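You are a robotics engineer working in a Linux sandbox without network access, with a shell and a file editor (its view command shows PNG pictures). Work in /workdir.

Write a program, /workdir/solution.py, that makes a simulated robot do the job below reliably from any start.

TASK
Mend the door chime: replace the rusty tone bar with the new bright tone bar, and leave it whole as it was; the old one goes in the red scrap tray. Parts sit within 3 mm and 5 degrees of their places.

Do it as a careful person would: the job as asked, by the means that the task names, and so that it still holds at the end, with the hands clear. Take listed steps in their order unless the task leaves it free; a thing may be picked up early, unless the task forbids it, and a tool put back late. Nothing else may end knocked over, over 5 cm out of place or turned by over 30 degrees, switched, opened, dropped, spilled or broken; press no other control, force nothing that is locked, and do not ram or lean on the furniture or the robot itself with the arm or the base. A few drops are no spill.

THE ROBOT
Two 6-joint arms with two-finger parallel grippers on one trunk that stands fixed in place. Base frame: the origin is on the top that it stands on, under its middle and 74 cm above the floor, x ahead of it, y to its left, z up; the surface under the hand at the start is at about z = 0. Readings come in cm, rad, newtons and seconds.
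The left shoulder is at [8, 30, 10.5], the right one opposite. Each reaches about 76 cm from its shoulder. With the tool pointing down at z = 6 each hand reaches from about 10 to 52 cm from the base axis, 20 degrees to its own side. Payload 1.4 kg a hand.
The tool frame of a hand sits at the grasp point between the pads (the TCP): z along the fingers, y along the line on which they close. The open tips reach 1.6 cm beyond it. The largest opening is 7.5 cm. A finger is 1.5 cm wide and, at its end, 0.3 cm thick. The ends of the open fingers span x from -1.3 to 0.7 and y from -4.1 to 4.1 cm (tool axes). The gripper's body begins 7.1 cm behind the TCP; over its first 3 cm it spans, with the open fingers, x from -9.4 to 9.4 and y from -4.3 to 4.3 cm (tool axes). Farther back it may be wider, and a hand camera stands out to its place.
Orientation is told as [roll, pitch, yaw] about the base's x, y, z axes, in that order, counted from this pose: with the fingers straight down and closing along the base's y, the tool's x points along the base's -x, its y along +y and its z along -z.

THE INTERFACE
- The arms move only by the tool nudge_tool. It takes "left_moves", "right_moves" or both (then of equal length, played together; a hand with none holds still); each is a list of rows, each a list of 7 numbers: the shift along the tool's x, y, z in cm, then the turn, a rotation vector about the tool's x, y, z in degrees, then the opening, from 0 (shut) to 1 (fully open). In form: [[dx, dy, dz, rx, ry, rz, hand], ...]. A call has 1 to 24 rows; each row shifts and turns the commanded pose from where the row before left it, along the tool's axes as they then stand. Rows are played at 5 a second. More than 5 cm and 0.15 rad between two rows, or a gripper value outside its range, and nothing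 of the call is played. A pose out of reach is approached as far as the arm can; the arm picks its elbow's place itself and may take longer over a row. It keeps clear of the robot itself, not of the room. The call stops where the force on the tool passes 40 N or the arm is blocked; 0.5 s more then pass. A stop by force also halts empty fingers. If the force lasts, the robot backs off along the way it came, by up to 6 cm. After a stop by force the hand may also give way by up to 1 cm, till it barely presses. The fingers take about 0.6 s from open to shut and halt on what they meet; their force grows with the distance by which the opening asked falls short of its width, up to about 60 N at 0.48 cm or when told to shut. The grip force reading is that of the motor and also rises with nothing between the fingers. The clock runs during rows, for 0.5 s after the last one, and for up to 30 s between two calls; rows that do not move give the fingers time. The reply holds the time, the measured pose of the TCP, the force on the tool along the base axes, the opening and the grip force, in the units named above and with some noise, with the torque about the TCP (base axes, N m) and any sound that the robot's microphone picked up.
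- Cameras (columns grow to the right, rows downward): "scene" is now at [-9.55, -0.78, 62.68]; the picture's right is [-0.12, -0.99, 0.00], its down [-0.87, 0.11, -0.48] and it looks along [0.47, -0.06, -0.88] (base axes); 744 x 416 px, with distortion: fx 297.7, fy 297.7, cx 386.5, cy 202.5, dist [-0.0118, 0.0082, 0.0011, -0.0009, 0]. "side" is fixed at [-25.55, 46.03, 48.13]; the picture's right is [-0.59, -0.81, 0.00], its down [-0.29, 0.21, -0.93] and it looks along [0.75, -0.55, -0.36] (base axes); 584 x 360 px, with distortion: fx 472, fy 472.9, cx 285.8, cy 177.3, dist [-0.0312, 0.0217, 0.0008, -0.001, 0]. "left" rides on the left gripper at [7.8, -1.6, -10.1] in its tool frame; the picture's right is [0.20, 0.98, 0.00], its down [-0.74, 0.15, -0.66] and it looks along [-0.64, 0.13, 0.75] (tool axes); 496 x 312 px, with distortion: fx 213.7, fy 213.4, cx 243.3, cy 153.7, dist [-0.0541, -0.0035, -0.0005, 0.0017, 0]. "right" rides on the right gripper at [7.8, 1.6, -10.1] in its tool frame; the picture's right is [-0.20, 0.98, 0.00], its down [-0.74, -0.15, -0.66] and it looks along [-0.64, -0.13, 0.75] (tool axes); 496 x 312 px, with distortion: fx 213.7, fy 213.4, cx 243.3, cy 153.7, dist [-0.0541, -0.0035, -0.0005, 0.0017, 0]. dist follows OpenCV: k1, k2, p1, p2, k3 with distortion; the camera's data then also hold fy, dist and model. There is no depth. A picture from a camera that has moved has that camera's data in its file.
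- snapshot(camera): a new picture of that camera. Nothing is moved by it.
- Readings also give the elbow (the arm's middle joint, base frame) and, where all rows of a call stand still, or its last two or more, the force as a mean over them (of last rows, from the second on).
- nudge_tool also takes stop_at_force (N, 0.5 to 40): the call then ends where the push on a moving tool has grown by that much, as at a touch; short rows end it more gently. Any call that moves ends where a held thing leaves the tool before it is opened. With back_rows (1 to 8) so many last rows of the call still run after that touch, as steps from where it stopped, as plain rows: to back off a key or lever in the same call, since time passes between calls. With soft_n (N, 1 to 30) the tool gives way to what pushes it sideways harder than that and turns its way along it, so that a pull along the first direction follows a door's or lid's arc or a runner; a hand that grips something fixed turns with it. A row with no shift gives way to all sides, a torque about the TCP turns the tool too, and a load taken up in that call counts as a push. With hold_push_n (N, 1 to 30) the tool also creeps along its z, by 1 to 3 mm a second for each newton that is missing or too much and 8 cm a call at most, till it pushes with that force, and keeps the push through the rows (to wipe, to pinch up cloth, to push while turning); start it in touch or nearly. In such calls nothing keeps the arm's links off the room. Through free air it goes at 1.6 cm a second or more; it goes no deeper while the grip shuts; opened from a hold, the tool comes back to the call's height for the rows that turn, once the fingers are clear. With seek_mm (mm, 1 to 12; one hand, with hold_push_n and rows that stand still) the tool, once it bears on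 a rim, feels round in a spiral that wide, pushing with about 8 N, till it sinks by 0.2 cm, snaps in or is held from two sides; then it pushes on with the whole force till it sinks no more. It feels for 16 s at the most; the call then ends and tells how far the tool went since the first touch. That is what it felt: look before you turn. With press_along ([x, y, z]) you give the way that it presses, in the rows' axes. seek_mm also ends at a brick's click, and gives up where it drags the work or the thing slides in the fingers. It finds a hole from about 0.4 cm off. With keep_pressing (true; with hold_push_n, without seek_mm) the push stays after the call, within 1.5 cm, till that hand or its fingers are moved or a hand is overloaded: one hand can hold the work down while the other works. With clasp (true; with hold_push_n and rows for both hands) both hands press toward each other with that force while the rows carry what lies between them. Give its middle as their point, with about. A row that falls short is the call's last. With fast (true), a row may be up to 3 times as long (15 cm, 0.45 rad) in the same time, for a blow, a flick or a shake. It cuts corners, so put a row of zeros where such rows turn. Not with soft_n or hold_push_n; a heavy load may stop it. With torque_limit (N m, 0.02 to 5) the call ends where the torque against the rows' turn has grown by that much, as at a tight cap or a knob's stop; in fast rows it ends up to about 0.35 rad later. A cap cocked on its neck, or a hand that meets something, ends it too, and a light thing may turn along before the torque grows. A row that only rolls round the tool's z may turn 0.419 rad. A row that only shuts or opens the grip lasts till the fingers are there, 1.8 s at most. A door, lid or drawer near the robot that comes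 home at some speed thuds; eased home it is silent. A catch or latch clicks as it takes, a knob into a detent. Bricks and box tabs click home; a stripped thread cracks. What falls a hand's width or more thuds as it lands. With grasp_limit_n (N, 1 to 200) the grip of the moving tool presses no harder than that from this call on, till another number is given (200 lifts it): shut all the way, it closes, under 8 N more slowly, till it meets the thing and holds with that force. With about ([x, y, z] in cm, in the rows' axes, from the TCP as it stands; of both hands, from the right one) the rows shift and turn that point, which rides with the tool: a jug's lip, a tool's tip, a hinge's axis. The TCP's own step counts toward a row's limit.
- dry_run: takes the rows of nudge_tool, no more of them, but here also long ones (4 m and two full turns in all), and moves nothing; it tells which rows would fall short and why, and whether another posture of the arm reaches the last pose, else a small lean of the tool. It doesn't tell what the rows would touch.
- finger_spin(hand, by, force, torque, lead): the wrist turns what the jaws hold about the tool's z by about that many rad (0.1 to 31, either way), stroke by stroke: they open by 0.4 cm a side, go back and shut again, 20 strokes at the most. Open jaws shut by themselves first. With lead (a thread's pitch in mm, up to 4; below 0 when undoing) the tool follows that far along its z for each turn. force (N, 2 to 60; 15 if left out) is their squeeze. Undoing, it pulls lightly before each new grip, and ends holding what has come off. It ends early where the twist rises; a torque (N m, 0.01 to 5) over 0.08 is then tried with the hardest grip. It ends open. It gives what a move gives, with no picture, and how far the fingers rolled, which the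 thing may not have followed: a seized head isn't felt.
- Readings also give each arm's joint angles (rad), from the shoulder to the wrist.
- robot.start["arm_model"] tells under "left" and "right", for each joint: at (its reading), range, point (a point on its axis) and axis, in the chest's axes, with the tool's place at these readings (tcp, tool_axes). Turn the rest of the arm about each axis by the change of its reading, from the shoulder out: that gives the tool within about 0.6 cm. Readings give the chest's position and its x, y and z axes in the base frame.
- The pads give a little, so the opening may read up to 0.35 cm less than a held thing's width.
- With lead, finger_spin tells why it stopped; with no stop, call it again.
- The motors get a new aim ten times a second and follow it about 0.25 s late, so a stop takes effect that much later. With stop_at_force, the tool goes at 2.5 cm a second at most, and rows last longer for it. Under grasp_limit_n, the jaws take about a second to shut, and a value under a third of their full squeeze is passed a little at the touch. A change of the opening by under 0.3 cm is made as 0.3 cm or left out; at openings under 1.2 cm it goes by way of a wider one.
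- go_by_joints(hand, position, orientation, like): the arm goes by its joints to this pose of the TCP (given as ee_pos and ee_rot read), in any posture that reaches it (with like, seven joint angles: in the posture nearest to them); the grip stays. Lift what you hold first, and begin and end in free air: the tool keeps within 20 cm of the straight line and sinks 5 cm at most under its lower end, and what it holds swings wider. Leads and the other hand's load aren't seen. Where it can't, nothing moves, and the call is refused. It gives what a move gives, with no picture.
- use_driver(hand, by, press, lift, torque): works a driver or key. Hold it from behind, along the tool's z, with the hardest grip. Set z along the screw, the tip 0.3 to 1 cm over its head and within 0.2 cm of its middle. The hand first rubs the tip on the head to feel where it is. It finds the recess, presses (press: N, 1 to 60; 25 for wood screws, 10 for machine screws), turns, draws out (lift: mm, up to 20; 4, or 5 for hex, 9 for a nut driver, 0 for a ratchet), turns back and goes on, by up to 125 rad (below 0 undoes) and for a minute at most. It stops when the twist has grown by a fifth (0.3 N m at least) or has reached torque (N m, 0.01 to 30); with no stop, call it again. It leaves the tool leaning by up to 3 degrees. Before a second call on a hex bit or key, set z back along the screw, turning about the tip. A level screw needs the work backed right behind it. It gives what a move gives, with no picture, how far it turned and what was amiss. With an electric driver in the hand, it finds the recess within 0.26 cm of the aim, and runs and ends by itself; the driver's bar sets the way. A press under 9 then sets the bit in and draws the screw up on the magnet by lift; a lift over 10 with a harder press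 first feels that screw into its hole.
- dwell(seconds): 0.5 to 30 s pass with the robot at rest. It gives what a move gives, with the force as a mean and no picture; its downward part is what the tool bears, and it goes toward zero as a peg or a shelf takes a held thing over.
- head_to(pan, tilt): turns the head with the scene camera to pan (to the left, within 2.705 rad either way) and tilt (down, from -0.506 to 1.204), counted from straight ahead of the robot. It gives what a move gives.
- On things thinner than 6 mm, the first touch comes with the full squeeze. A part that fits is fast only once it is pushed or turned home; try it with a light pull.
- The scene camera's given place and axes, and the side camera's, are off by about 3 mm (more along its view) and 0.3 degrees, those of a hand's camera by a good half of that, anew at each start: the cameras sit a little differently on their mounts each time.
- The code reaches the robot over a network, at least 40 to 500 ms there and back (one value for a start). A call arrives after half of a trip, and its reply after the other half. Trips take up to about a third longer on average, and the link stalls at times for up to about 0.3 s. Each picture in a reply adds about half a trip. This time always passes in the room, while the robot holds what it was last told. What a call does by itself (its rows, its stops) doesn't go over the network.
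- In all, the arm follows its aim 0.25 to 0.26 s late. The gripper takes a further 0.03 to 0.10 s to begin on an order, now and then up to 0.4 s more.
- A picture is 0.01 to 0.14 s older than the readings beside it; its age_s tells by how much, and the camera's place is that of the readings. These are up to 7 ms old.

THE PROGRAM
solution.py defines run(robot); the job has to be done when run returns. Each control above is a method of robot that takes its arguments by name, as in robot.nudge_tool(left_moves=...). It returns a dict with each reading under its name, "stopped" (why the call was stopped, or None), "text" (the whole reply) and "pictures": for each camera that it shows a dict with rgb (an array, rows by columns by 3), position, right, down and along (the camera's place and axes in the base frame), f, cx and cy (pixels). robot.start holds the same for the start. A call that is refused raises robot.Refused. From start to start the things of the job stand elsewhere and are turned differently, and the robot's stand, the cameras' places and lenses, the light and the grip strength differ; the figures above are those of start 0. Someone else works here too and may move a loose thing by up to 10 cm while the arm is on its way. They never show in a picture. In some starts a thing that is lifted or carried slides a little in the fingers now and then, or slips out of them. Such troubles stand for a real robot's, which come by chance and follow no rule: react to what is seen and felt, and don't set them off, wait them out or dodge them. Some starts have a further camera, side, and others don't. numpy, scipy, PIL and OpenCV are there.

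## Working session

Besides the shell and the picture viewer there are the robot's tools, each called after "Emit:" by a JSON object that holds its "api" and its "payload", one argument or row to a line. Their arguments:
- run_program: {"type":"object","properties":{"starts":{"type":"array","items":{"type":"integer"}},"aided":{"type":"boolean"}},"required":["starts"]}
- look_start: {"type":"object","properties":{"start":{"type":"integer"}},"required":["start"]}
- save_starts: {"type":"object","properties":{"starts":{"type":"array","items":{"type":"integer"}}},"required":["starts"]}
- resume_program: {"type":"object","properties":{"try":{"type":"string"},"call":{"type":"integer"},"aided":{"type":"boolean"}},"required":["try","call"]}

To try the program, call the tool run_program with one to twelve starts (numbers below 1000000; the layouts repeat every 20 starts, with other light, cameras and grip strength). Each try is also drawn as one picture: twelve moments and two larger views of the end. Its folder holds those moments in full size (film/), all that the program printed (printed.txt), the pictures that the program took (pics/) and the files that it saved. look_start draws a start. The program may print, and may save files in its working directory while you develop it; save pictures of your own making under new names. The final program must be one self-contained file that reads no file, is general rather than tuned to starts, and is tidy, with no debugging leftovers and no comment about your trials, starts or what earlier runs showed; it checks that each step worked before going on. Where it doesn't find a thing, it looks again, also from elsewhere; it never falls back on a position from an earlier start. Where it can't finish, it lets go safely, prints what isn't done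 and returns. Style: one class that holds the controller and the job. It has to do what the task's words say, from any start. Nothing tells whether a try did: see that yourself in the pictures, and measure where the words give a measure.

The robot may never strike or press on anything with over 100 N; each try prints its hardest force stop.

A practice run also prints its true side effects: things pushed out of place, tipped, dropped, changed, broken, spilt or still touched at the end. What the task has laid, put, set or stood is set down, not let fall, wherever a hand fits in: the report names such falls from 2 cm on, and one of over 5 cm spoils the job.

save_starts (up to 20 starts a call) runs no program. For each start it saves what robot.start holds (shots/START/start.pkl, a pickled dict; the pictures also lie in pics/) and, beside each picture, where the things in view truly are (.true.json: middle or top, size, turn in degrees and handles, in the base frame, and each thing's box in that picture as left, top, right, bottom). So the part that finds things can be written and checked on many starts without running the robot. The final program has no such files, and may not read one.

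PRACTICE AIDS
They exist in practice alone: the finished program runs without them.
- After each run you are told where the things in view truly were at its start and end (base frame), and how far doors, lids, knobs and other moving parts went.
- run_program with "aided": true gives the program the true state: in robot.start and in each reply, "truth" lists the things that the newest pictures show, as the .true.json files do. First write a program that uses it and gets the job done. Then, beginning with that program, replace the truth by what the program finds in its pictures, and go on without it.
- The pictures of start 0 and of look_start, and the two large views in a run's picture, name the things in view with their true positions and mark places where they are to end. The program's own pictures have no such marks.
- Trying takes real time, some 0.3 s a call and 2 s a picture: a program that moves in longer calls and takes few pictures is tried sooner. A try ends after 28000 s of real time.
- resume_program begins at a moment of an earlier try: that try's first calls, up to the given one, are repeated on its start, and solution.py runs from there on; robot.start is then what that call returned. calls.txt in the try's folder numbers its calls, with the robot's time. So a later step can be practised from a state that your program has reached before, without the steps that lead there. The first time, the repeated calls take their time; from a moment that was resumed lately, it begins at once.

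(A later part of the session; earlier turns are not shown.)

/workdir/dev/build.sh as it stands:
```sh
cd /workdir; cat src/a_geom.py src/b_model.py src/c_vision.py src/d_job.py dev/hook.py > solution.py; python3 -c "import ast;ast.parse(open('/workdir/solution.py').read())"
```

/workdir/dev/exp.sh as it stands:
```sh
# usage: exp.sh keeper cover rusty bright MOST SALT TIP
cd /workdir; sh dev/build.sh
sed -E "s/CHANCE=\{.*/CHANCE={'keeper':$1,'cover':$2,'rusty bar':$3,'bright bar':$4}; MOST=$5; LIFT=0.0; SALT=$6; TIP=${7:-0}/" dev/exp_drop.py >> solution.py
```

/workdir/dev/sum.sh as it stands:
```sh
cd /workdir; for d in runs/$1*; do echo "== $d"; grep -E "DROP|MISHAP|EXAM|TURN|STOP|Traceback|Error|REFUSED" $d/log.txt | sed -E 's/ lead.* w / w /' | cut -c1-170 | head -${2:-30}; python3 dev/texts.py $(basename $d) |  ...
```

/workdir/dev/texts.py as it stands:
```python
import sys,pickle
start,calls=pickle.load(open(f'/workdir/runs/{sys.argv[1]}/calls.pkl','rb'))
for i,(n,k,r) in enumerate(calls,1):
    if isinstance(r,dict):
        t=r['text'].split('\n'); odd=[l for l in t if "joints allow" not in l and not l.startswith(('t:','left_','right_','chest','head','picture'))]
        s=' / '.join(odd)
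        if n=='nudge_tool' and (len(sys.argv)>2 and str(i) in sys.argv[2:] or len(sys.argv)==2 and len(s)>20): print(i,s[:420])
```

```bash
cd /workdir && sed -n 451,900p src/d_job.py
```

```text
                if guess is None:
                    break
        raise RuntimeError(f"the {thing.name} is nowhere to be seen")

    def examine(self, keeper, middle):
        """Tells from three sides how a keeper near middle stands or lies; says whether it is there at all."""
        views, points, viewpoints = [], [], ((3, 1, -10), (-3, 1, 20), (-3, 0, 20))
        for viewpoint in viewpoints:
            view = self.inspect(middle, [7.2], *viewpoint)
            for T in self.spot(keeper, view, middle, 3 if views else 6)[:1] if view else []:
                views.append(view)
                points.append(apply(T, KEEPER_MIDDLE))
                middle = crossing(np.array([view.camera[:3, 3] for view in views]), np.array(points))
            if view and not views and viewpoint != viewpoints[0]:
                break
        if len(views) < 2:
            return False
        fits = max(([self.fit_thing(keeper, view, T, (0.15, 0.15, 0.1), (2, 2, 7)) for view in views]
                    for T in keeper_poses(middle, 8)), key=lambda fits: sum(found.score for found in fits))
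        if np.mean([found.score for found in fits]) < 0.66:
            return False
        axis = sum(found.pose[:3, 2] * found.support for found in fits)
        remembered = 0.01 * np.sign(axis @ keeper.T[:3, 2] + 1e-9)
        axis *= np.sign(remembered + sum(open_end(view, found.pose) for view, found in zip(views, fits)))
        lean = 90 * round(np.arccos(axis[2] / norm(axis)) / (np.pi / 2))
        level = top_level(self.scene(keeper), middle) + KEEPER_MIDDLE[2]
        T = keeper_pose((*middle[:2], level if abs(level - middle[2]) < 0.4 else middle[2]),
                        np.arctan2(axis[1], axis[0]), lean)
        self.note("EXAMINED", apply(inv(self.chime), middle).round(2), (axis / norm(axis)).round(2), np.round([(f.score, open_end(v, f.pose)) for v, f in zip(views, fits)], 2).tolist())
        if middle[2] > level + 0.8 or not self.plausible(keeper, None, T):
            return False
        keeper.T = T
        return True

    def spot_chime(self, view, middle, radius, least):
        """The chime's pose if at least that share of its outline shows round middle, else None."""
        body = (shifted(COVER[:3], self.cover.seat) + CHIME[1:3] if self.cover.seated else CHIME) + BOARD[:2]
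        for guess in sweep(view, body[0], [([block(99, 99, (-1, 0), WOOD)], np.eye(4))], middle, radius):
            T0 = inv(view.camera) @ guess
            found = fit(view, body, T0, T0, spread((0.8, 0.8, 0.3), (0.3, 0.3, 3)))
            if found.score > least:
                seen = view.camera @ found.T
                return flat_pose((*seen[:2, 3], 0), yaw_of(seen))
        return None

    def place_chime(self, T):
        self.chime = T
        for thing in self.things:
            if thing.seated:
                thing.T = T @ pose(thing.seat)
        self.keepers[0].parking = T @ pose((0, 8.1, BASE_TOP))
        self.keepers[1].parking = self.board @ pose((-6.5, -16.5, BOARD_TOP))

    def find_chime(self):
        """Finds the closed chime with the head camera, turning the head if need be; returns the picture."""
        view = make_view(self.robot.start["pictures"]["scene"])
        for pan in (0, -0.5, 0.5, None):
            view.gain = np.full(3, np.percentile(view.rgb.min(2), 97) / np.mean(WHITE))
            self.board = self.spot_chime(view, np.array([38, 0]), 45, 0.6)
            if self.board is not None:
                self.place_chime(self.board)
                return view
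            if pan is not None:
                self.state = self.robot.head_to(pan=pan, tilt=0.9)
                view = self.snapshot("scene")
        raise RuntimeError("the chime is nowhere to be seen")

    def follow_chime(self, view):
        """Looks whether the chime shows somewhere else than it is thought to be."""
        T = self.spot_chime(view, self.chime[:3, 3], 12, 0.65)
        if T is not None and gap(self.chime, T) > 1:
            self.place_chime(T)
            raise RuntimeError("the chime has moved")

    # ---- handling

    def clash(self, thing, tool):
        """How deep the hand, open for a thing and at that pose, would reach into anything else."""
        points = apply(tool, hand_points(thing.width + 1.1))
        return max(0, (top_level(self.scene(thing), points, 0.15) - points[:, 2]).max())

    @staticmethod
    def misses(thing, tool):
        """How often the hand has missed a thing in a pose like that."""
        return sum(gap(tool, missed, 2.5) < 1.2 for missed in thing.missed)

    def plan_grip(self, thing, T, target):
        """How to take a thing to target: the hand, the thing's pose (turned as its symmetry allows), the tool's pose
        in it, and where to set it down if need be. The way is not direct for a bar that is taken by an end or askew,
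        or that has to change hands."""
        options, between_hands = [], self.board @ pose((11, -self.board[1, 3], BOARD_TOP))
        turns = np.radians(range(0, 360, 30) if thing.small else (0, 180))
        tilts = range(20 if thing.small and thing.seated else 5, 40, 5)  # leaves room for the hand that steadies
        places = [0] if thing.small else range(-6, 7) if thing.thin and not thing.seated else [0, -2, 2]
        for hand, turn, tilt, along in product(self.arms, turns, tilts, places):
            turned = (flat_pose(T[:3, 3], yaw_of(self.chime)) if thing.small else T) @ flat_pose(yaw=turn)
            tip = np.array([0, along, thing.grip_level + 0.5 * np.sin(np.radians(tilt))])
            upright = hand_pose(tip, self.HEADING[hand], tilt)
            tool = (rolled(thing.plan, turned, 0) if thing.thin else turned) @ upright
            clash = self.clash(thing, tool)
            cost = tilt + 25 * abs(yaw_of(inv(self.chime) @ turned)) + 20 * (hand == "left")
            cost += 30 * abs(along) ** 0.5 + 100 * clash + 40 * self.misses(thing, tool)
            grip = inv(turned) @ raised(tool, min(clash, max(0, -thing.grip_level)))
            plan = dict(hand=hand, T=turned, grip=grip, upright=upright)
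            if thing.thin:
                aside, fair = self.board @ pose(BAR_PLACES[hand]), abs(along) <= 3 and abs(grip[2, 1]) < 0.15
                options += [(cost + 30 * (not fair), Record(**plan, parking=aside, direct=fair)),
                            (cost + 100, Record(**plan, parking=between_hands, direct=False))]
            else:
                options += [(cost, Record(**plan, parking=thing.parking, direct=True))]
        for bend, (_, plan) in product(self.BENDS, sorted(options, key=lambda option: option[0])):
            end = target if plan.direct else plan.parking
            tools = plan.T @ plan.grip, end @ plan.upright
            if (plan.direct or gap(T, end, 0) > 3) and all(self.reaches(plan.hand, tool, 4, bend) for tool in tools):
                return plan
        raise RuntimeError(f"no hand can take the {thing.name} to its place")

    def turning_poses(self, keeper, hand):
        """Poses for leaving a keeper, each with its cost. Beside the chime the right hand has room to tilt both
        ways; the left one only hands the keeper over."""
        spots = [(apply(self.chime, HANDOVER_PLACE) + KEEPER_MIDDLE, self.HEADING[hand])]
        if hand == "right":
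            spots = product(apply(self.board, TURNING_PLACES) + KEEPER_MIDDLE, np.radians([80, 90, 70]))
        poses = []
        for middle, yaw in spots:
            tools = [hand_pose(middle, yaw, tilt) @ pose((0, 0, 0.4)) for tilt in TILTS]
            reached = [tool for tool in tools if self.reaches(hand, tool)]
            cramped = 10 * (len(tools) - len(reached))
            poses += [(tool, cramped + 400 * self.clash(keeper, tool) + 10 * tool[2, 2]) for tool in reached]
        return poses

    def plan_turn(self, keeper):
        """The hand, and its poses for taking a keeper and leaving it, that bring it nearest to standing upright."""
        def unfinished(T):
            quarters, rest = divmod(lean_of(T) + 45, 90)
            return 150 * quarters + 0.1 * (rest - 45) ** 2

        middle, bearing = apply(keeper.T, KEEPER_MIDDLE), np.arctan2(keeper.T[1, 2], keeper.T[0, 2])
        for hand in self.arms:
            leaves, options = self.turning_poses(keeper, hand), []
            for side, askew, tilt, depth in product(range(0, 360, 90), range(-30, 31, 15), TILTS, (0.4, 0.1)):
                yaw = np.angle(np.exp(1j * (bearing + np.radians(side + askew))))
                take = hand_pose(middle, yaw, tilt) @ pose((0, 0, depth))
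                effort = 400 * self.clash(keeper, take) + 0.15 * askew ** 2 + 100 * (0.4 - depth) + 0.2 * abs(tilt)
                effort += 5 * abs(yaw - self.HEADING[hand]) + 40 * abs(take[:3, 1] @ keeper.T[:3, 2])
                effort += 60 * self.misses(keeper, take)
                costs = [cost + unfinished(leave @ inv(take) @ keeper.T) for leave, cost in leaves]
                if leaves and effort < 400 and abs(yaw) < 2.6:
                    options.append((effort + min(costs), take, leaves[np.argmin(costs)][0]))
            for _, take, leave in sorted(options, key=lambda option: option[0]):
                if self.reaches(hand, take, 1):
                    return hand, take, leave
        raise RuntimeError("no hand can take the keeper where it lies")

    def stand_up(self, keeper):
        """Finds a fallen keeper and turns it, a quarter at a time, until it stands on its open end."""
        for _ in range(self.ATTEMPTS):
            if not any(self.examine(keeper, apply(T, KEEPER_MIDDLE)) for T in self.guesses(keeper)):
                raise RuntimeError("the keeper is nowhere to be seen")
            if lean_of(keeper.T) < 45:
                return
            hand, take, leave = self.plan_turn(keeper)
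            self.note("TURN", hand, *[np.round(Rotation.from_matrix(T[:3, :3] @ FINGERS_DOWN).as_euler("ZXY", degrees=True)) for T in (take, leave)])
            self.arms[hand].opening, keeper.fallen = keeper.width + 1.6, True
            self.go(hand, raised(take, 4))
            self.grasp(hand, keeper, inv(keeper.T) @ take)
            self.go(hand, raised(leave, 1))
            self.sink(hand, raised(leave, -1))
            self.let_go(hand)
        raise RuntimeError("the keeper does not stay upright")

    def approach(self, thing, target):
        """Brings an open hand over a thing; returns the plan of the grip."""
        def over(plan):
            return raised(plan.T @ plan.grip, thing.height - thing.grip_level + 2.5)

        def visit(T):
            plan = self.plan_grip(thing, T, target)
            self.arms[plan.hand].opening = thing.width + 1.6
            return self.go(plan.hand, over(plan))

        if thing.seated:
            visit(thing.T)
        elif thing.small:
            if thing.fallen or not self.see(thing, visit(thing.T), thing.T):
                self.stand_up(thing)
        else:
            self.locate(thing, visit)
        thing.fallen = False
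        plan = self.plan_grip(thing, thing.T, target)
        if gap(self.tool(plan.hand), over(plan)) > 2.5:
            visit(thing.T)
        thing.T, thing.parking = plan.T, plan.parking
        return plan

    def grasp(self, hand, thing, grip, direct=True):
        """Takes hold of a thing from close above it; grip is the tool's pose in the thing's frame."""
        arm = self.arms[hand]
        above = thing.height - thing.grip_level + 0.4
        thing.missed.append(thing.T @ grip)
        self.move(hand, raised(thing.T @ grip, above))
        view = self.look(hand)
        if not thing.seated and not self.see(thing, view, thing.T, 0.3, 0.5):
            raise RuntimeError(f"the {thing.name} is no longer in its place")
        arm.opening = thing.width + 1.1
        self.settle(hand, raised(thing.T @ grip, above), 0.15)
        goal = thing.T @ grip
        tips = apply(goal, FINGERTIP + np.outer((-0.5, 0.5), (0, arm.opening, 0)))
        on_the_flat = (tips[:, 2] - top_level(self.scene(thing), tips)).max() < 0.25
        self.sink(hand, raised(goal, -0.4 * on_the_flat), 0.6)
        if (self.tool(hand) - goal)[2, 3] > 0.5:
            raise RuntimeError(f"the fingers did not get down beside the {thing.name}")
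        self.set_jaws(hand, 0, self.SOFT_GRIP if thing.small and not thing.seated else self.FULL_GRIP)
        self.note("gripped", hand)
        arm.grip_width, on_edge = self.state[hand + "_width"], self.on_edge(hand, thing)
        if not on_edge and abs(arm.grip_width - thing.width + 0.1) > 0.4:
            thing.seated &= thing.snaps
            raise RuntimeError(f"the fingers missed the {thing.name}")
        thing.missed.clear()
        view = self.look(hand)
        shows_well = thing is self.cover or thing is self.bright and direct
        if not (thing.seated or on_edge or self.see(thing, view, thing.T, 0.15)) and shows_well:
            raise RuntimeError(f"the {thing.name} has shifted")
        thing.as_gripped = inv(self.tool(hand)) @ thing.T
        thing.as_gripped[1, 3] -= apply(thing.as_gripped, (0, 0, max(thing.grip_level, 0) + 0.4))[1]
        thing.in_hand = thing.as_gripped
        if thing.seated:
            self.draw_off(hand, thing)
        arm.held = thing
        if not (on_edge or direct):
            self.draw_out(hand, thing)
        if on_edge or not direct:
            raise RuntimeError(f"the {thing.name} has to be set down and taken anew")

    def pull(self, hand, force):
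        """Pulls a gripped part straight up with that force at the most; says whether it has come off."""
        def risen():
            return self.tool(hand)[2, 3] > start + 0.6

        start, self.heard = self.tool(hand)[2, 3], ""
        slack = self.push(hand, -force, lambda: "pop" in self.heard or risen())
        if "pop" in self.heard or risen() and self.lead(hand) < 1.3 and self.holds(hand):
            return True
        self.play(hand, [slack], 0.5)
        return False

    def steady(self, hand, thing):
        """Holds the chime down by the front of its plate, leaning away from the hand that grips a part.
        Returns the aim that takes the push back."""
        arm, side = self.arms[hand], -np.sign(self.HEADING[hand])
        y = side * min(side * thing.seat[1] + thing.plan.high[1] + 8.7, 13.3)
        goal = self.chime @ hand_pose(np.array([-7.3, y, PLATE_TOP + 0.6]), 0, 15, 27 * side)
        arm.opening, arm.resting = 0, False
        self.travel(hand, pose((0, 6 * side, 6)) @ goal)
        self.look(hand)
        self.move(hand, pose((0, side, 2.5)) @ goal)
        self.look(hand)
        self.move(hand, goal)
        self.settle(hand, goal, 0.2)
        return self.bear_down(hand, self.FIRM_PUSH)

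    def draw_off(self, hand, thing):
        """Draws a gripped part off its seat; if it sits tight, the other hand holds the chime down."""
        arm, start = self.arms[hand], self.tool(hand)
        helper, slack = next(other for other in self.arms if other != hand), None
        if not self.pull(hand, self.LIGHT_PULL):
            slack = self.steady(helper, thing)
            if not self.pull(hand, self.HARDEST):
                raise RuntimeError(f"the {thing.name} does not come off")
        thing.seated, arm.held = False, thing
        self.move(hand, raised(start, max(thing.entry + 0.6, (self.tool(hand) - start)[2, 3])), step=0.5)
        if slack is not None:
            self.play(helper, [slack, raised(slack, 3)], 1.0)

    def draw_out(self, hand, bar):
        """Slides a held bar along its length until none of it is under the plungers."""
        way = bar.T[:3, 1] * [1, 1, 0]
        way *= np.copysign(1, way @ (self.tool(hand) - self.chime)[:3, 3])
        rim = apply(bar.T, np.array(list(product((-1, 1), np.linspace(-1, 1, 14), [0]))) * bar.plan.high)
        far = 0
        while (abs(apply(inv(self.chime), rim + far * way)) < UNDER_PLUNGERS).all(1).any():
            far += 1
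        self.move(hand, pose(far * way + [0, 0, 0.3]) @ self.tool(hand), step=0.5)

    def carry(self, hand, T):
        return self.go(hand, T @ inv(self.arms[hand].held.in_hand))

    def let_go(self, hand):
        """Opens the fingers, draws them up and returns a picture from there."""
        arm = self.arms[hand]
        thing, arm.held = arm.held, None
        self.set_jaws(hand, thing.width + 1.1)
        self.move(hand, raised(self.tool(hand), thing.height - thing.grip_level + 2))
        return self.look(hand)

    def lay(self, hand, T):
        """Sets the held thing down at T and sees that it stands there. A bar on edge is leant so that it tips."""
        thing = self.arms[hand].held
        as_held = rolled(thing.plan, T, np.clip(roll_of(thing.T), -1.2, 1.2)) if thing.thin else T
        self.carry(hand, raised(as_held, 0.7 - 2 * min(0, thing.grip_level)))
        self.sink(hand, raised(as_held, -1.0) @ inv(thing.in_hand))
        thing.T = flat_pose((*thing.T[:2, 3], T[2, 3]), yaw_of(thing.T))
        view = self.let_go(hand)
        if not (self.see(thing, view, thing.T) or thing is self.rusty and self.plausible(thing, view, thing.T)):
            thing.fallen = True
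            raise RuntimeError(f"the {thing.name} is not where it was set down")

    def thread(self, hand, thing, home):
        """Lowers the held part onto its seat, trying again a little aside where it stands on something."""
        self.carry(hand, raised(home, thing.entry + 0.8))
        for aside in ((0, 0), (0, 0), (0, 1), (0, -1), (1, 0), (-1, 0), (0, 2), (0, -2)):
            aim = home @ pose((0.12 * aside[0], 0.12 * aside[1], 0))
            for _ in range(2):
                self.settle(hand, raised(aim, thing.entry + 0.3) @ inv(thing.in_hand), 0.06)
                self.look(hand)
                if norm((aim - thing.T)[:2, 3]) < 0.08:
                    break
            self.sink(hand, raised(aim, -1.0) @ inv(thing.in_hand), 0.3)
            view = self.look(hand)
            if (thing.T - home)[2, 3] < 0.5 * thing.entry and lean_of(thing.T) < 6:
                return
            if thing.small:
                on_pin = raised(thing.T, PIN_TOP - 0.05 - thing.T[2, 3])
                found = self.fit_thing(thing, view, on_pin, (0.2, 0.2, 0.03), (0.3, 0.3, 0.3))
                if found.score > 0.7:
                    thing.in_hand = thing.as_gripped = self.arms[hand].mount @ found.T
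            self.shift(hand, (0, 0, 1.0))
        raise RuntimeError(f"the {thing.name} does not go on")

    def snapped(self):
        return "snap" in self.heard

    def press(self, hand, thing):
        """Pushes a part home with the shut fingertips."""
        axes = self.tool(hand)[:3, :3]
        above = pose(apply(thing.T, (0, 0, thing.height + 0.6)) - axes @ FINGERTIP, axes)
        self.set_jaws(hand, 0)
        self.move(hand, above)
        self.settle(hand, above, 0.15)
        self.play(hand, [self.bear_down(hand, self.HARDEST, self.snapped)], 1.0)
        self.shift(hand, (0, 0, 1.5), 1.0)
        self.arms[hand].opening = thing.width + 1.1

    def free_hands(self):
        """Sets down whatever is held and lifts the open fingers clear."""
        for hand, arm in self.arms.items():
            for _ in range(2):
                if arm.held and not arm.held.fallen:
                    self.tries(self.lay, hand, arm.held.parking)
            if arm.held:
                arm.held.fallen = True
                self.sink(hand, raised(self.tool(hand), -arm.held.T[2, 3] - 1))
                self.let_go(hand)
            if not arm.resting:
                self.set_jaws(hand, min(self.state[hand + "_width"] + 1.1, self.FULL_OPENING))
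                self.move(hand, raised(self.tool(hand), np.clip(14 - self.tool(hand)[2, 3], 0, 4)))

    # ---- the steps

    def pick(self, thing, target):
        """Picks a thing up with a hand that can take it to target, and returns that hand."""
        plan = self.approach(thing, target)
        self.grasp(plan.hand, thing, plan.grip, plan.direct)
        return plan.hand

    def prepare(self):
        """Finds the chime and the tray, and chooses where parts are to wait."""
        for hand in self.arms:
            self.calibrate(hand, make_view(self.robot.start["pictures"][hand]))
        for thing in (self.cover, self.rusty, *self.keepers):
            thing.seated = True
        view = self.find_chime()
        view.gain = colour_gain(view, self.surroundings(view))
        self.bright.T = self.chime @ pose(RESTS)
        self.cover.parking = flat_pose((min(self.chime[0, 3] - 17.8, 17), -6, 0))
        self.spot_tray(view)
        if self.tray.T is None:
            self.tray.T = next(self.guesses(self.tray), None)
        if self.tray.T is None:
            raise RuntimeError("the scrap tray is nowhere to be seen")

    def park(self, thing):
        self.lay(self.pick(thing, thing.parking), thing.parking)

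    def scrap(self, thing):
        """Lays a thing in the tray."""
        def place(tray):
            turn = np.pi * round(yaw_of(inv(self.chime) @ tray) / np.pi)
            return flat_pose(apply(tray, (0, 0, TRAY_FLOOR)), yaw_of(tray) + turn)

        plan = self.approach(thing, place(self.tray.T))
        if (abs(apply(inv(self.tray.T) @ thing.T, corners(thing.plan))) < (5.5, 8.5, 2.2)).all():
            return
        self.grasp(plan.hand, thing, plan.grip, plan.direct)
        self.locate(self.tray, lambda tray: self.carry(plan.hand, raised(place(tray), self.tray.height + 0.8)))
        self.lay(plan.hand, place(self.tray.T))

    def mount(self, thing):
        """Puts a part on its seat, presses it home if it snaps, and sees that it sits there."""
        home = self.chime @ pose(thing.seat)
        hand = self.pick(thing, home)
        self.heard = ""
        self.thread(hand, thing, home)
        if thing.small:
            self.play(hand, [self.push(hand, self.FIRM_PUSH, self.snapped)], 1.0)
        seen = self.see(thing, self.let_go(hand), home, 0.3, 0.5)
        if not seen or norm((thing.T - home)[:3, 3]) > 0.5 or lean_of(thing.T) > 3:
            thing.fallen = not seen
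            raise RuntimeError(f"the {thing.name} is not on its seat")
        if thing.snaps and not self.snapped():
            self.press(hand, thing)
            if not self.snapped():
                raise RuntimeError(f"the {thing.name} did not snap in")
        thing.T, thing.seated = home, True

    def tries(self, action, *arguments):
        """Says whether an action went through, and prints the mishap if not."""
        try:
            action(*arguments)
        except (RuntimeError, self.robot.Refused) as mishap:
            print(f"{str(mishap).capitalize()}.")
            self.note("MISHAP", mishap)
            return False
        return True

    def attempt(self, step, *things):
        """Does a step, beginning it anew after a mishap; says whether it is done."""
        for _ in range(self.ATTEMPTS):
            if self.tries(step, *things):
                return True
            self.tries(self.free_hands)
        return False

    def run(self):
        steps = [("find the chime", self.prepare),
                 ("take the cover off", self.park, self.cover),
                 *(("take a keeper off", self.park, keeper) for keeper in self.keepers),
                 ("put the rusty bar in the tray", self.scrap, self.rusty),
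                 ("put the bright bar on", self.mount, self.bright),
                 *(("put a keeper on", self.mount, keeper) for keeper in self.keepers[::-1]),
                 ("put the cover on", self.mount, self.cover)]
        while steps and self.attempt(*steps[0][1:]):
            steps.pop(0)
        for hand in self.arms:
            self.attempt(self.withdraw, hand)
        print("Not done: " + ", ".join(step[0] for step in steps) + "." if steps else "The chime is mended.")


def run(robot):
    ChimeRepair(robot).run()
```

```bash
cd /workdir && sh dev/build.sh && tail -5 solution.py && cat dev/exp_drop.py && ls runs | tail -20
```

```text
        def slim(r):
            if isinstance(r,dict) and r.get('pictures'):
                r=dict(r); r['pictures']={c:{**p,'rgb':cv2.imencode('.png',p['rgb'])[1]} for c,p in r['pictures'].items()}
            return r
        _pickle.dump((slim(robot.start),[(n,k,slim(r)) for n,k,r in tap.calls]),open('calls.pkl','wb'))

class Drop(Dev):
    CHANCE={'keeper':0.7,'cover':0,'rusty bar':0,'bright bar':0}; MOST=2; LIFT=1.0; SALT=0; TIP=1.4
    def move(s,hand,*goals,step=1.0):
        arm=s.arms[hand]; t=arm.held
        if not hasattr(s,'rng'): s.rng=np.random.default_rng(s.SALT+int(abs(sum(s.robot.start['left_ee_pos'])*1000))); s.drops=0
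        if t and len(goals)>2 and s.drops<s.MOST and not t.fallen and s.rng.random()<s.CHANCE[t.name]:
            s.drops+=1; n=s.rng.integers(1,len(goals)-1)
            side=0.5*s.TIP*s.rng.choice([-1,1])
            if t.small: goals=[raised(g,0.7)@twist([0,0,0,side,-0.6*s.TIP,0]) for g in [goals[n]]*4]; n=2
            s.play(hand,[s.solve(hand,raised(g,s.LIFT))[0] for g in goals[:n]],step)
            s.note('DROP',hand,t.name); arm.opening=t.width+1.2
            s.play(hand,[s.solve(hand,raised(g,s.LIFT))[0] for g in goals[n:n+2]],step)
            s.set_jaws(hand,0)
            raise RuntimeError('drop failed')
        super().move(hand,*goals,step=step)
Drop.ATTEMPTS=22; Dev=Drop
024_start28
024_start34
025_start21
025_start34
026_start21
026_start23
026_start34
027_start21
027_start23
027_start34
028_start21
028_start23
028_start28
029_start21
029_start28
030_start21
030_start23
030_start28
031_start21
031_start28
```

Emit:
{"api": "run_program", "payload": {
  "starts": [0,32,34,48]
}}

```text
start 0: the program ran to its end; ended at 289 s after 251 calls; force stops 0; side effects: none; picture: runs/032_start0/film.png
truly, at the start (base frame, cm): bright tone bar middle [36.9, -38.5, 2.2], turned -90.0 degrees; chime cover middle [39.4, -13.0, 4.8], turned -90.0 degrees; red scrap tray top [37.4, 13.0, 1.5], turned -90.0 degrees; chime test plate middle [39.4, -13.0, 3.1], turned -90.0 degrees; red scrap tray middle [37.4, 13.0, 2.7], turned -90.0 degrees; chime repair board middle [43.4, -13.0, 1.0], turned -90.0 degrees; door chime leaflet middle [67.9, -13.4, 13.3], turned -88.0 degrees; orange crew t-shirt middle [49.1, -61.1, 4.6], its own corners (two of the hem, then the upper outer ends) [[53.4, -51.3, 0.2], [51.5, -54.5, 0.2], [45.1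, -51.5, 3.1], [46.5, -51.6, 0.4]], the middle of its top edge [47.0, -67.0, 7.9], 12% lying open
truly, at the end (base frame, cm): bright tone bar middle [35.4, -13.0, 3.8], turned -90.0 degrees; chime cover middle [39.4, -13.0, 4.8], turned -90.0 degrees; rusty tone bar middle [37.3, 12.7, 1.8], turned -90.0 degrees; red scrap tray top [37.4, 13.0, 1.5], turned -90.0 degrees; orange crew t-shirt middle [49.1, -61.1, 4.6], its own corners (two of the hem, then the upper outer ends) [[53.4, -51.3, 0.2], [51.5, -54.5, 0.2], [45.1, -51.5, 3.1], [46.5, -51.6, 0.4]], the middle of its top edge [47.0, -67.0, 7.9], 12% lying open; chime test plate middle [39.4, -13.0, 3.1], turned -90.0 degrees; red scrap tray middle [37.4, 13.0, 2.7], turned -90.0 degrees; chime repair board middle [43.4, -13.0, 1.0], turned -90.0 degrees
The chime is mended.

start 32: the program ran to its end; ended at 332 s after 313 calls; force stops 0; side effects: none; picture: runs/032_start32/film.png
truly, at the start (base frame, cm): bright tone bar middle [36.9, -33.5, 2.2], turned -90.0 degrees; chime cover middle [39.4, -8.0, 4.8], turned -90.0 degrees; red scrap tray top [37.4, 18.0, 1.5], turned -90.0 degrees; red scrap tray middle [37.4, 18.0, 2.7], turned -90.0 degrees; chime test plate middle [39.4, -8.0, 3.1], turned -90.0 degrees; chime repair board middle [43.4, -8.0, 1.0], turned -90.0 degrees; orange crew t-shirt middle [49.1, -56.1, 4.6], its own corners (two of the hem, then the upper outer ends) [[53.4, -46.3, 0.2], [51.5, -49.5, 0.2], [45.1, -46.5, 3.1], [46.5, -46.6, 0.4]], the middle of its top edge [47.0, -62.0, 7.9], 12% lying open; door chime leaflet middle [67.3, -8.0, 13.3], turned -90.0 degrees
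truly, at the end (base frame, cm): brass tone bar middle [43.4, -8.0, 3.8], turned -90.0 degrees; bright tone bar middle [35.4, -8.0, 3.8], turned -90.0 degrees; rubber keeper middle [43.4, -4.0, 4.7], turned -90.0 degrees; rubber keeper middle [43.4, -12.0, 4.7], turned -90.0 degrees; rubber keeper middle [35.4, -4.0, 4.7], turned -100.0 degrees; chime cover middle [39.4, -8.0, 4.8], turned -90.0 degrees; rusty tone bar middle [37.4, 18.2, 1.8], turned -90.0 degrees; red scrap tray top [37.4, 18.0, 1.5], turned -90.0 degrees; orange crew t-shirt middle [49.1, -56.1, 4.6], its own corners (two of the hem, then the upper outer ends) [[53.4, -46.3, 0.2], [51.5, -49.5, 0.2], [45.1, -46.5, 3.1], [46.5, -46.6, 0.4]], the middle of its top edge [47.0, -62.0, 7.9], 12% lying open; red scrap tray middle [37.4, 18.0, 2.7], turned -90.0 degrees; chime test plate middle [39.4, -8.0, 3.1], turned -90.0 degrees; chime repair board middle [43.4, -8.0, 1.0], turned -90.0 degrees
The chime is mended.

start 34: the program ran to its end; ended at 317 s after 302 calls; force stops 0; side effects: none; picture: runs/032_start34/film.png
truly, at the start (base frame, cm): bright tone bar middle [36.9, -33.5, 2.2], turned -90.0 degrees; chime cover middle [39.4, -8.0, 4.8], turned -90.0 degrees; red scrap tray top [37.4, 18.0, 1.5], turned -90.0 degrees; red scrap tray middle [37.4, 18.0, 2.7], turned -90.0 degrees; chime test plate middle [39.4, -8.0, 3.1], turned -90.0 degrees; chime repair board middle [43.4, -8.0, 1.0], turned -90.0 degrees; orange crew t-shirt middle [49.1, -56.1, 4.6], its own corners (two of the hem, then the upper outer ends) [[53.4, -46.3, 0.2], [51.5, -49.5, 0.2], [45.1, -46.5, 3.1], [46.5, -46.6, 0.4]], the middle of its top edge [47.0, -62.0, 7.9], 12% lying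 open; door chime leaflet middle [67.3, -8.0, 13.3], turned -90.0 degrees
truly, at the end (base frame, cm): brass tone bar middle [43.4, -8.0, 3.8], turned -90.0 degrees; bright tone bar middle [35.4, -7.9, 3.8], turned -90.0 degrees; rubber keeper middle [43.4, -4.0, 4.7], turned -90.0 degrees; rubber keeper middle [43.4, -12.0, 4.7], turned -90.0 degrees; rubber keeper middle [35.4, -4.0, 4.7], turned -91.0 degrees; chime cover middle [39.4, -8.0, 4.8], turned -90.0 degrees; rusty tone bar middle [37.4, 18.2, 1.8], turned -91.0 degrees; red scrap tray top [37.4, 18.0, 1.5], turned -90.0 degrees; orange crew t-shirt middle [49.1, -56.1, 4.6], its own corners (two of the hem, then the upper outer ends) [[53.4, -46.3, 0.2], [51.5, -49.5, 0.2], [45.1, -46.5, 3.1], [46.5, -46.6, 0.4]], the middle of its top edge [47.0, -62.0, 7.9], 12% lying open; red scrap tray middle [37.4, 18.0, 2.7], turned -90.0 degrees; chime test plate middle [39.4, -8.0, 3.1], turned -90.0 degrees; chime repair board middle [43.4, -8.0, 1.0], turned -90.0 degrees
The chime is mended.

start 48: the program ran to its end; ended at 337 s after 309 calls; force stops 0; side effects: none; picture: runs/032_start48/film.png
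truly, at the start (base frame, cm): bright tone bar middle [36.9, -28.5, 2.2], turned -90.0 degrees; chime cover middle [39.4, -3.0, 4.8], turned -90.0 degrees; red scrap tray top [37.4, 23.0, 1.5], turned -90.0 degrees; red scrap tray middle [37.4, 23.0, 2.7], turned -90.0 degrees; orange crew t-shirt middle [49.1, -51.1, 4.6], its own corners (two of the hem, then the upper outer ends) [[53.4, -41.3, 0.2], [51.5, -44.5, 0.2], [45.1, -41.5, 3.1], [46.5, -41.6, 0.4]], the middle of its top edge [47.0, -57.0, 7.9], 12% lying open; chime test plate middle [39.4, -3.0, 3.1], turned -90.0 degrees; chime repair board middle [43.4, -3.0, 1.0], turned -90.0 degrees; door chime leaflet middle [67.7, -1.0, 13.3], turned -89.0 degrees
truly, at the end (base frame, cm): bright tone bar middle [35.4, -2.9, 3.8], turned -90.0 degrees; rubber keeper middle [35.4, 1.0, 4.7], turned -94.0 degrees; chime cover middle [39.4, -3.0, 4.8], turned -90.0 degrees; rusty tone bar middle [37.4, 23.4, 1.8], turned -90.0 degrees; red scrap tray top [37.4, 23.0, 1.5], turned -90.0 degrees; orange crew t-shirt middle [49.1, -51.1, 4.6], its own corners (two of the hem, then the upper outer ends) [[53.4, -41.3, 0.2], [51.5, -44.5, 0.2], [45.1, -41.5, 3.1], [46.5, -41.6, 0.4]], the middle of its top edge [47.0, -57.0, 7.9], 12% lying open; red scrap tray middle [37.4, 23.0, 2.7], turned -90.0 degrees; chime test plate middle [39.4, -3.0, 3.1], turned -90.0 degrees; chime repair board middle [43.4, -3.0, 1.0], turned -90.0 degrees
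The chime is mended.
```

```bash
cd /workdir && sh dev/sum.sh 032 && cat dev/forces.py
```

```text
== runs/032_start0
== runs/032_start32
== runs/032_start34
== runs/032_start48
import sys,re,glob
for d in sorted(sum([glob.glob('runs/'+a+'*') for a in sys.argv[1:]],[])):
    out=[]; last=[]
    for l in open(d+'/log.txt'):
        m=re.search(r' (pull|push) . tip.*F \[(\S+) (\S+) (\S+)\]',l)
        if m: last.append(float(m.group(4)))
        if 'HEARD' in l: out.append(l.split()[-1]+' '+'/'.join('%.0f'%x for x in last[-2:])); last=[]
        if ' gripped ' in l: last=[]
    print(d[5:],' | '.join(out))
```

View /workdir/runs/032_start48/film.png

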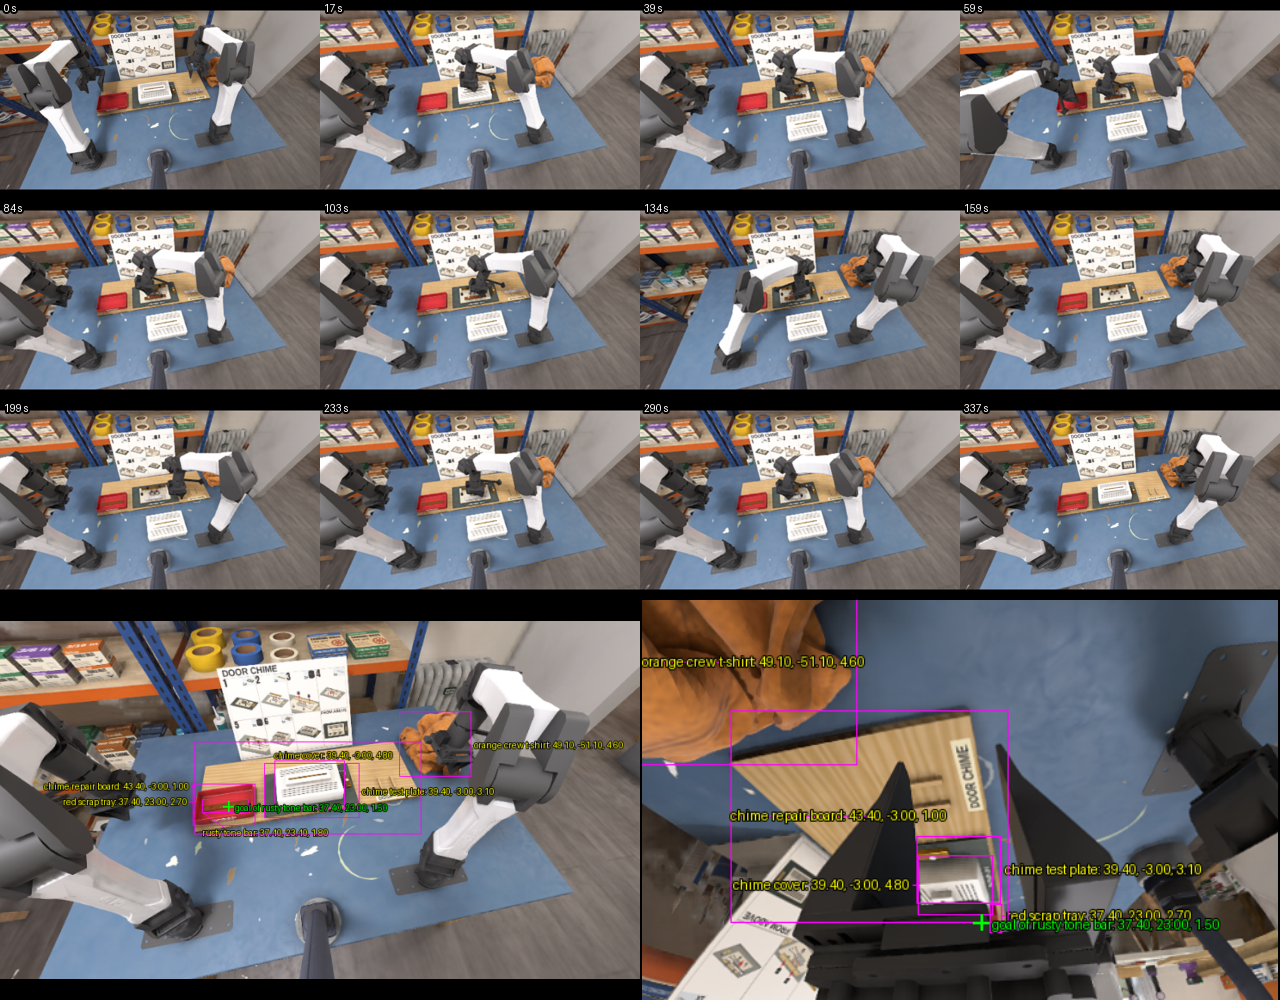

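```bash
cd /workdir && python3 dev/forces.py 032; sh dev/exp.sh 0.6 0 0 0 2 11 1.4 && tail -16 solution.py | head -4
```

```text
032_start0 pop -5 | pop -8/-9 | pop -4 | snap 7/11 | snap 8/11 | snap 8/12
032_start32 pop -5 | pop -12/-14 | pop -4/-8 | snap 7/9 | snap 9/13 | snap 6/11
032_start34 pop -6 | pop -9/-9 | pop -9/-12 | snap 11/17 | snap 12/12 | snap 11/17
032_start48 pop -5 | pop -10/-13 | pop -5/-6 | snap 4/11 | snap 19/19 | snap 8/10
class Drop(Dev):
    CHANCE={'keeper':0.6,'cover':0,'rusty bar':0,'bright bar':0}; MOST=2; LIFT=0.0; SALT=11; TIP=1.4
    def move(s,hand,*goals,step=1.0):
        arm=s.arms[hand]; t=arm.held
```

Emit:
{"api": "run_program", "payload": {
  "starts": [34,22,26,40]
}}

```text
start 34: the program ran to its end; ended at 832 s after 605 calls; force stops 0; side effects: none; picture: runs/033_start34/film.png
truly, at the start (base frame, cm): bright tone bar middle [36.9, -33.5, 2.2], turned -90.0 degrees; chime cover middle [39.4, -8.0, 4.8], turned -90.0 degrees; red scrap tray top [37.4, 18.0, 1.5], turned -90.0 degrees; red scrap tray middle [37.4, 18.0, 2.7], turned -90.0 degrees; chime test plate middle [39.4, -8.0, 3.1], turned -90.0 degrees; chime repair board middle [43.4, -8.0, 1.0], turned -90.0 degrees; orange crew t-shirt middle [49.1, -56.1, 4.6], its own corners (two of the hem, then the upper outer ends) [[53.4, -46.3, 0.2], [51.5, -49.5, 0.2], [45.1, -46.5, 3.1], [46.5, -46.6, 0.4]], the middle of its top edge [47.0, -62.0, 7.9], 12% lying open; door chime leaflet middle [67.3, -8.0, 13.3], turned -90.0 degrees
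truly, at the end (base frame, cm): brass tone bar middle [43.4, -8.1, 3.8], turned -91.0 degrees; bright tone bar middle [37.1, -33.3, 2.2], turned -90.0 degrees; rubber keeper middle [43.4, -4.0, 4.7], turned -90.0 degrees; rubber keeper middle [43.4, -12.0, 4.7], turned -90.0 degrees; rubber keeper middle [44.4, -17.2, 3.4], turned -164.0 degrees; rubber keeper middle [39.4, 0.2, 3.4], turned 16.0 degrees; chime cover middle [16.6, -6.0, 2.8], turned -89.0 degrees; rusty tone bar middle [35.4, -8.0, 3.8], turned -90.0 degrees; red scrap tray top [37.4, 18.0, 1.5], turned -90.0 degrees; orange crew t-shirt middle [49.1, -56.1, 4.6], its own corners (two of the hem, then the upper outer ends) [[53.4, -46.3, 0.2], [51.5, -49.5, 0.2], [45.1, -46.5, 3.1], [46.5, -46.6, 0.4]], the middle of its top edge [47.0, -62.0, 7.9], 12% lying open; red scrap tray middle [37.4, 18.0, 2.7], turned -90.0 degrees; chime test plate middle [39.4, -8.0, 3.1], turned -90.0 degrees; chime repair board middle [43.4, -8.0, 1.0], turned -90.0 degrees
The keeper slipped out of the fingers.
The fingers did not get down beside the keeper.
The keeper slipped out of the fingers.
The fingers missed the keeper.
The fingers missed the keeper.
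The fingers missed the keeper.
The fingers missed the keeper.
The fingers missed the keeper.
The fingers missed the keeper.
The fingers missed the keeper.
The fingers missed the keeper.
The fingers missed the keeper.
The fingers missed the keeper.
The fingers missed the keeper.
The fingers missed the keeper.
The fingers missed the keeper.
The fingers missed the keeper.
The fingers missed the keeper.
The fingers missed the keeper.
The fingers missed the keeper.
The fingers missed the keeper.
The fingers missed the keeper.
The fingers missed the keeper.
The fingers missed the keeper.
The fingers missed the keeper.
Not done: take a keeper off, put the rusty bar in the tray, put the bright bar on, put a keeper on, put a keeper on, put the cover on.

start 22: the program ran to its end; ended at 1673 s after 770 calls; force stops 0; side effects: none; picture: runs/033_start22/film.png
truly, at the start (base frame, cm): bright tone bar middle [31.9, -43.5, 2.2], turned -90.0 degrees; chime cover middle [34.4, -18.0, 4.8], turned -90.0 degrees; red scrap tray top [32.4, 8.0, 1.5], turned -90.0 degrees; chime test plate middle [34.4, -18.0, 3.1], turned -90.0 degrees; chime repair board middle [38.4, -18.0, 1.0], turned -90.0 degrees; red scrap tray middle [32.4, 8.0, 2.7], turned -90.0 degrees; door chime leaflet middle [62.3, -18.0, 13.3], turned -90.0 degrees; orange crew t-shirt middle [44.1, -66.1, 4.6], its own corners (two of the hem, then the upper outer ends) [[48.4, -56.3, 0.2], [46.5, -59.5, 0.2], [40.1, -56.5, 3.1], [41.5, -56.6, 0.4]], the middle of its top edge [42.0, -72.0, 7.9], 12% lying open
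truly, at the end (base frame, cm): brass tone bar middle [38.4, -18.0, 3.8], turned -90.0 degrees; bright tone bar middle [31.6, -43.5, 2.2], turned -79.0 degrees; rubber keeper middle [38.4, -14.0, 4.7], turned -90.0 degrees; rubber keeper middle [38.4, -22.0, 4.7], turned -90.0 degrees; rubber keeper middle [34.5, -10.0, 3.4], turned -91.0 degrees; rubber keeper middle [24.3, -29.8, 0.8], turned 5.0 degrees; chime cover middle [17.1, -6.8, 2.8], turned -90.0 degrees; rusty tone bar middle [30.4, -18.0, 3.8], turned -90.0 degrees; red scrap tray top [32.4, 8.0, 1.5], turned -90.0 degrees; chime test plate middle [34.4, -18.0, 3.1], turned -90.0 degrees; orange crew t-shirt middle [44.1, -66.1, 4.6], its own corners (two of the hem, then the upper outer ends) [[48.4, -56.3, 0.2], [46.5, -59.5, 0.2], [40.1, -56.5, 3.1], [41.5, -56.6, 0.4]], the middle of its top edge [42.0, -72.0, 7.9], 12% lying open; chime repair board middle [38.4, -18.0, 1.0], turned -90.0 degrees; red scrap tray middle [32.4, 8.0, 2.7], turned -90.0 degrees; door chime leaflet middle [62.3, -18.0, 13.3], turned -90.0 degrees
The keeper slipped out of the fingers.
The fingers did not get down beside the keeper.
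The keeper slipped out of the fingers.
The right hand was stopped.
The keeper is no longer in its place.
The keeper is no longer in its place.
The fingers did not get down beside the keeper.
The fingers did not get down beside the keeper.
The right hand was stopped.
The right hand was stopped.
The right hand was stopped.
The right hand was stopped.
The right hand was stopped.
The keeper is no longer in its place.
The right hand was stopped.
The right hand was stopped.
The keeper is no longer in its place.
The right hand was stopped.
No hand can take the keeper where it lies.
No hand can take the keeper where it lies.
No hand can take the keeper where it lies.
No hand can take the keeper where it lies.
Not done: take a keeper off, put the rusty bar in the tray, put the bright bar on, put a keeper on, put a keeper on, put the cover on.

start 26: the program ran to its end; ended at 705 s after 469 calls; force stops 1, the hardest at 72 N; side effects: none; picture: runs/033_start26/film.png
truly, at the start (base frame, cm): bright tone bar middle [31.9, -38.5, 2.2], turned -90.0 degrees; chime cover middle [34.4, -13.0, 4.8], turned -90.0 degrees; red scrap tray top [32.4, 13.0, 1.5], turned -90.0 degrees; chime test plate middle [34.4, -13.0, 3.1], turned -90.0 degrees; chime repair board middle [38.4, -13.0, 1.0], turned -90.0 degrees; red scrap tray middle [32.4, 13.0, 2.7], turned -90.0 degrees; door chime leaflet middle [63.0, -12.0, 13.3], turned -92.0 degrees; orange crew t-shirt middle [44.1, -61.1, 4.6], its own corners (two of the hem, then the upper outer ends) [[48.4, -51.3, 0.2], [46.5, -54.5, 0.2], [40.1, -51.5, 3.1], [41.5, -51.6, 0.4]], the middle of its top edge [42.0, -67.0, 7.9], 12% lying open
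truly, at the end (base frame, cm): brass tone bar middle [38.4, -13.0, 3.8], turned -90.0 degrees; bright tone bar middle [30.4, -12.9, 3.8], turned -89.0 degrees; rubber keeper middle [38.4, -17.0, 4.7], turned -90.0 degrees; rubber keeper middle [30.4, -17.0, 4.7], turned 51.0 degrees; chime cover middle [34.4, -13.0, 4.8], turned -90.0 degrees; rusty tone bar middle [32.3, 12.8, 1.8], turned -90.0 degrees; red scrap tray top [32.4, 13.0, 1.5], turned -90.0 degrees; orange crew t-shirt middle [44.1, -61.1, 4.6], its own corners (two of the hem, then the upper outer ends) [[48.4, -51.3, 0.2], [46.5, -54.5, 0.2], [40.1, -51.5, 3.1], [41.5, -51.6, 0.4]], the middle of its top edge [42.0, -67.0, 7.9], 12% lying open; red scrap tray middle [32.4, 13.0, 2.7], turned -90.0 degrees; chime test plate middle [34.4, -13.0, 3.1], turned -90.0 degrees; chime repair board middle [38.4, -13.0, 1.0], turned -90.0 degrees; door chime leaflet middle [63.0, -12.0, 13.3], turned -92.0 degrees
The right hand was stopped.
The keeper slipped out of the fingers.
The right hand was stopped.
The right hand was stopped.
The right hand was stopped.
The right hand was stopped.
The right hand was stopped.
The right hand was stopped.
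The right hand was stopped.
The right hand was stopped.
The right hand was stopped.
The right hand was stopped.
The right hand was stopped.
The right hand was stopped.
The chime is mended.

start 40: the program ran to its end; ended at 1037 s after 624 calls; force stops 0; side effects: none; picture: runs/033_start40/film.png
truly, at the start (base frame, cm): bright tone bar middle [36.9, -38.5, 2.2], turned -90.0 degrees; chime cover middle [39.4, -13.0, 4.8], turned -90.0 degrees; red scrap tray top [37.4, 13.0, 1.5], turned -90.0 degrees; chime test plate middle [39.4, -13.0, 3.1], turned -90.0 degrees; red scrap tray middle [37.4, 13.0, 2.7], turned -90.0 degrees; chime repair board middle [43.4, -13.0, 1.0], turned -90.0 degrees; door chime leaflet middle [67.9, -13.4, 13.3], turned -88.0 degrees; orange crew t-shirt middle [49.1, -61.1, 4.6], its own corners (two of the hem, then the upper outer ends) [[53.4, -51.3, 0.2], [51.5, -54.5, 0.2], [45.1, -51.5, 3.1], [46.5, -51.6, 0.4]], the middle of its top edge [47.0, -67.0, 7.9], 12% lying open
truly, at the end (base frame, cm): brass tone bar middle [43.5, -13.1, 3.8], turned -90.0 degrees; bright tone bar middle [35.4, -13.1, 3.8], turned -90.0 degrees; rubber keeper middle [43.5, -9.0, 4.7], turned -90.0 degrees; rubber keeper middle [43.5, -17.0, 4.7], turned -90.0 degrees; rubber keeper middle [35.5, -17.0, 4.7], turned -26.0 degrees; chime cover middle [39.5, -13.0, 4.8], turned -90.0 degrees; rusty tone bar middle [37.3, 12.5, 1.8], turned -90.0 degrees; red scrap tray top [37.4, 13.0, 1.5], turned -90.0 degrees; orange crew t-shirt middle [49.1, -61.1, 4.6], its own corners (two of the hem, then the upper outer ends) [[53.4, -51.3, 0.2], [51.5, -54.5, 0.2], [45.1, -51.5, 3.1], [46.5, -51.6, 0.4]], the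 middle of its top edge [47.0, -67.0, 7.9], 12% lying open; red scrap tray middle [37.4, 13.0, 2.7], turned -90.0 degrees; chime test plate middle [39.5, -13.0, 3.1], turned -90.0 degrees; chime repair board middle [43.4, -13.0, 1.0], turned -90.0 degrees
The keeper slipped out of the fingers.
The keeper slipped out of the fingers.
The fingers did not get down beside the keeper.
The right hand met something on its way.
The right hand met something on its way.
The chime is mended.
```

```bash
cd /workdir && sh dev/sum.sh 033_start26 60
```

```text
== runs/033_start26
 55   STOP stopped in row 11 (right hand): the force on the tool passed its limit at 72 N (the readings are from after the stop); the command
 55  79.4 MISHAP the right hand was stopped
107 132.2 DROP r tip [-6.64 -8.38 4.47] w 1.48 thing [-6.83 -8.07 4.07][35.3 21.3 2.2] keeper
109 134.9 MISHAP the keeper slipped out of the fingers
116 149.9 MISHAP the right hand was stopped
125 173.1 MISHAP the right hand was stopped
125 173.1 EXAMINED [-11.99  -5.63   1.08] [-0.44 -0.9   0.  ] [[0.66, 0.0], [0.7, -0.08]]
125 173.1 TURN right [ 64.   0. -35.] [80.  0. 35.]
126 176.1 MISHAP the right hand was stopped
133 190.6 MISHAP the right hand was stopped
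146 224.8 MISHAP the right hand was stopped
157 253.8 MISHAP the right hand was stopped
164 269.4 MISHAP the right hand was stopped
181 317.6 MISHAP the right hand was stopped
212 395.9 MISHAP the right hand was stopped
212 395.9 EXAMINED [-11.98  -5.62   1.03] [-0.44 -0.9  -0.01] [[0.81, 0.0], [0.68, -0.06]]
212 395.9 TURN right [ 64.   0. -35.] [80.  0. 35.]
213 399.1 MISHAP the right hand was stopped
220 413.1 MISHAP the right hand was stopped
220 413.1 EXAMINED [-11.98  -5.65   1.08] [-0.45 -0.89 -0.01] [[0.85, 0.0], [0.73, -0.09]]
220 413.1 TURN right [ 63.   0. -35.] [90.  0. 35.]
221 416.6 MISHAP the right hand was stopped
229 432.5 EXAMINED [-12.01  -5.58   0.93] [-0.88  0.48  0.  ] [[0.78, 0.0], [0.53, 0.0], [0.84, 0.06]]
229 432.5 TURN right [-29.   0.   5.] [80.  0.  5.]
258 472.5 EXAMINED [  5.24 -22.81   2.02] [-0.19 -0.98  0.02] [[1.0, 0.0], [0.89, -0.05], [0.96, 0.0]]
258 472.5 TURN right [ 79.   0. -35.] [80.  0. 35.]
284 508.8 EXAMINED [  5.15 -22.67   2.1 ] [-0. -0.  1.] [[1.0, 0.29], [0.82, 0.11], [0.78, 0.15]]
116 right hand : row 11 (row 11: the arm would meet the robot's body; short by 0.3 cm and 0.087 rad) / stops so far: 1, the hardest at 72 N
125 right hand : row 10 (row 10: the arm would meet the robot's body; short by 0.3 cm and 0.105 rad) / stops so far: 1, the hardest at 72 N
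126 right hand : row 2 (row 2: the arm would meet the robot's body; short by 0.7 cm and 0.087 rad) / stops so far: 1, the hardest at 72 N
133 right hand : row 10 (row 10: the arm would meet the robot's body; short by 0.3 cm and 0.087 rad) / stops so far: 1, the hardest at 72 N
```

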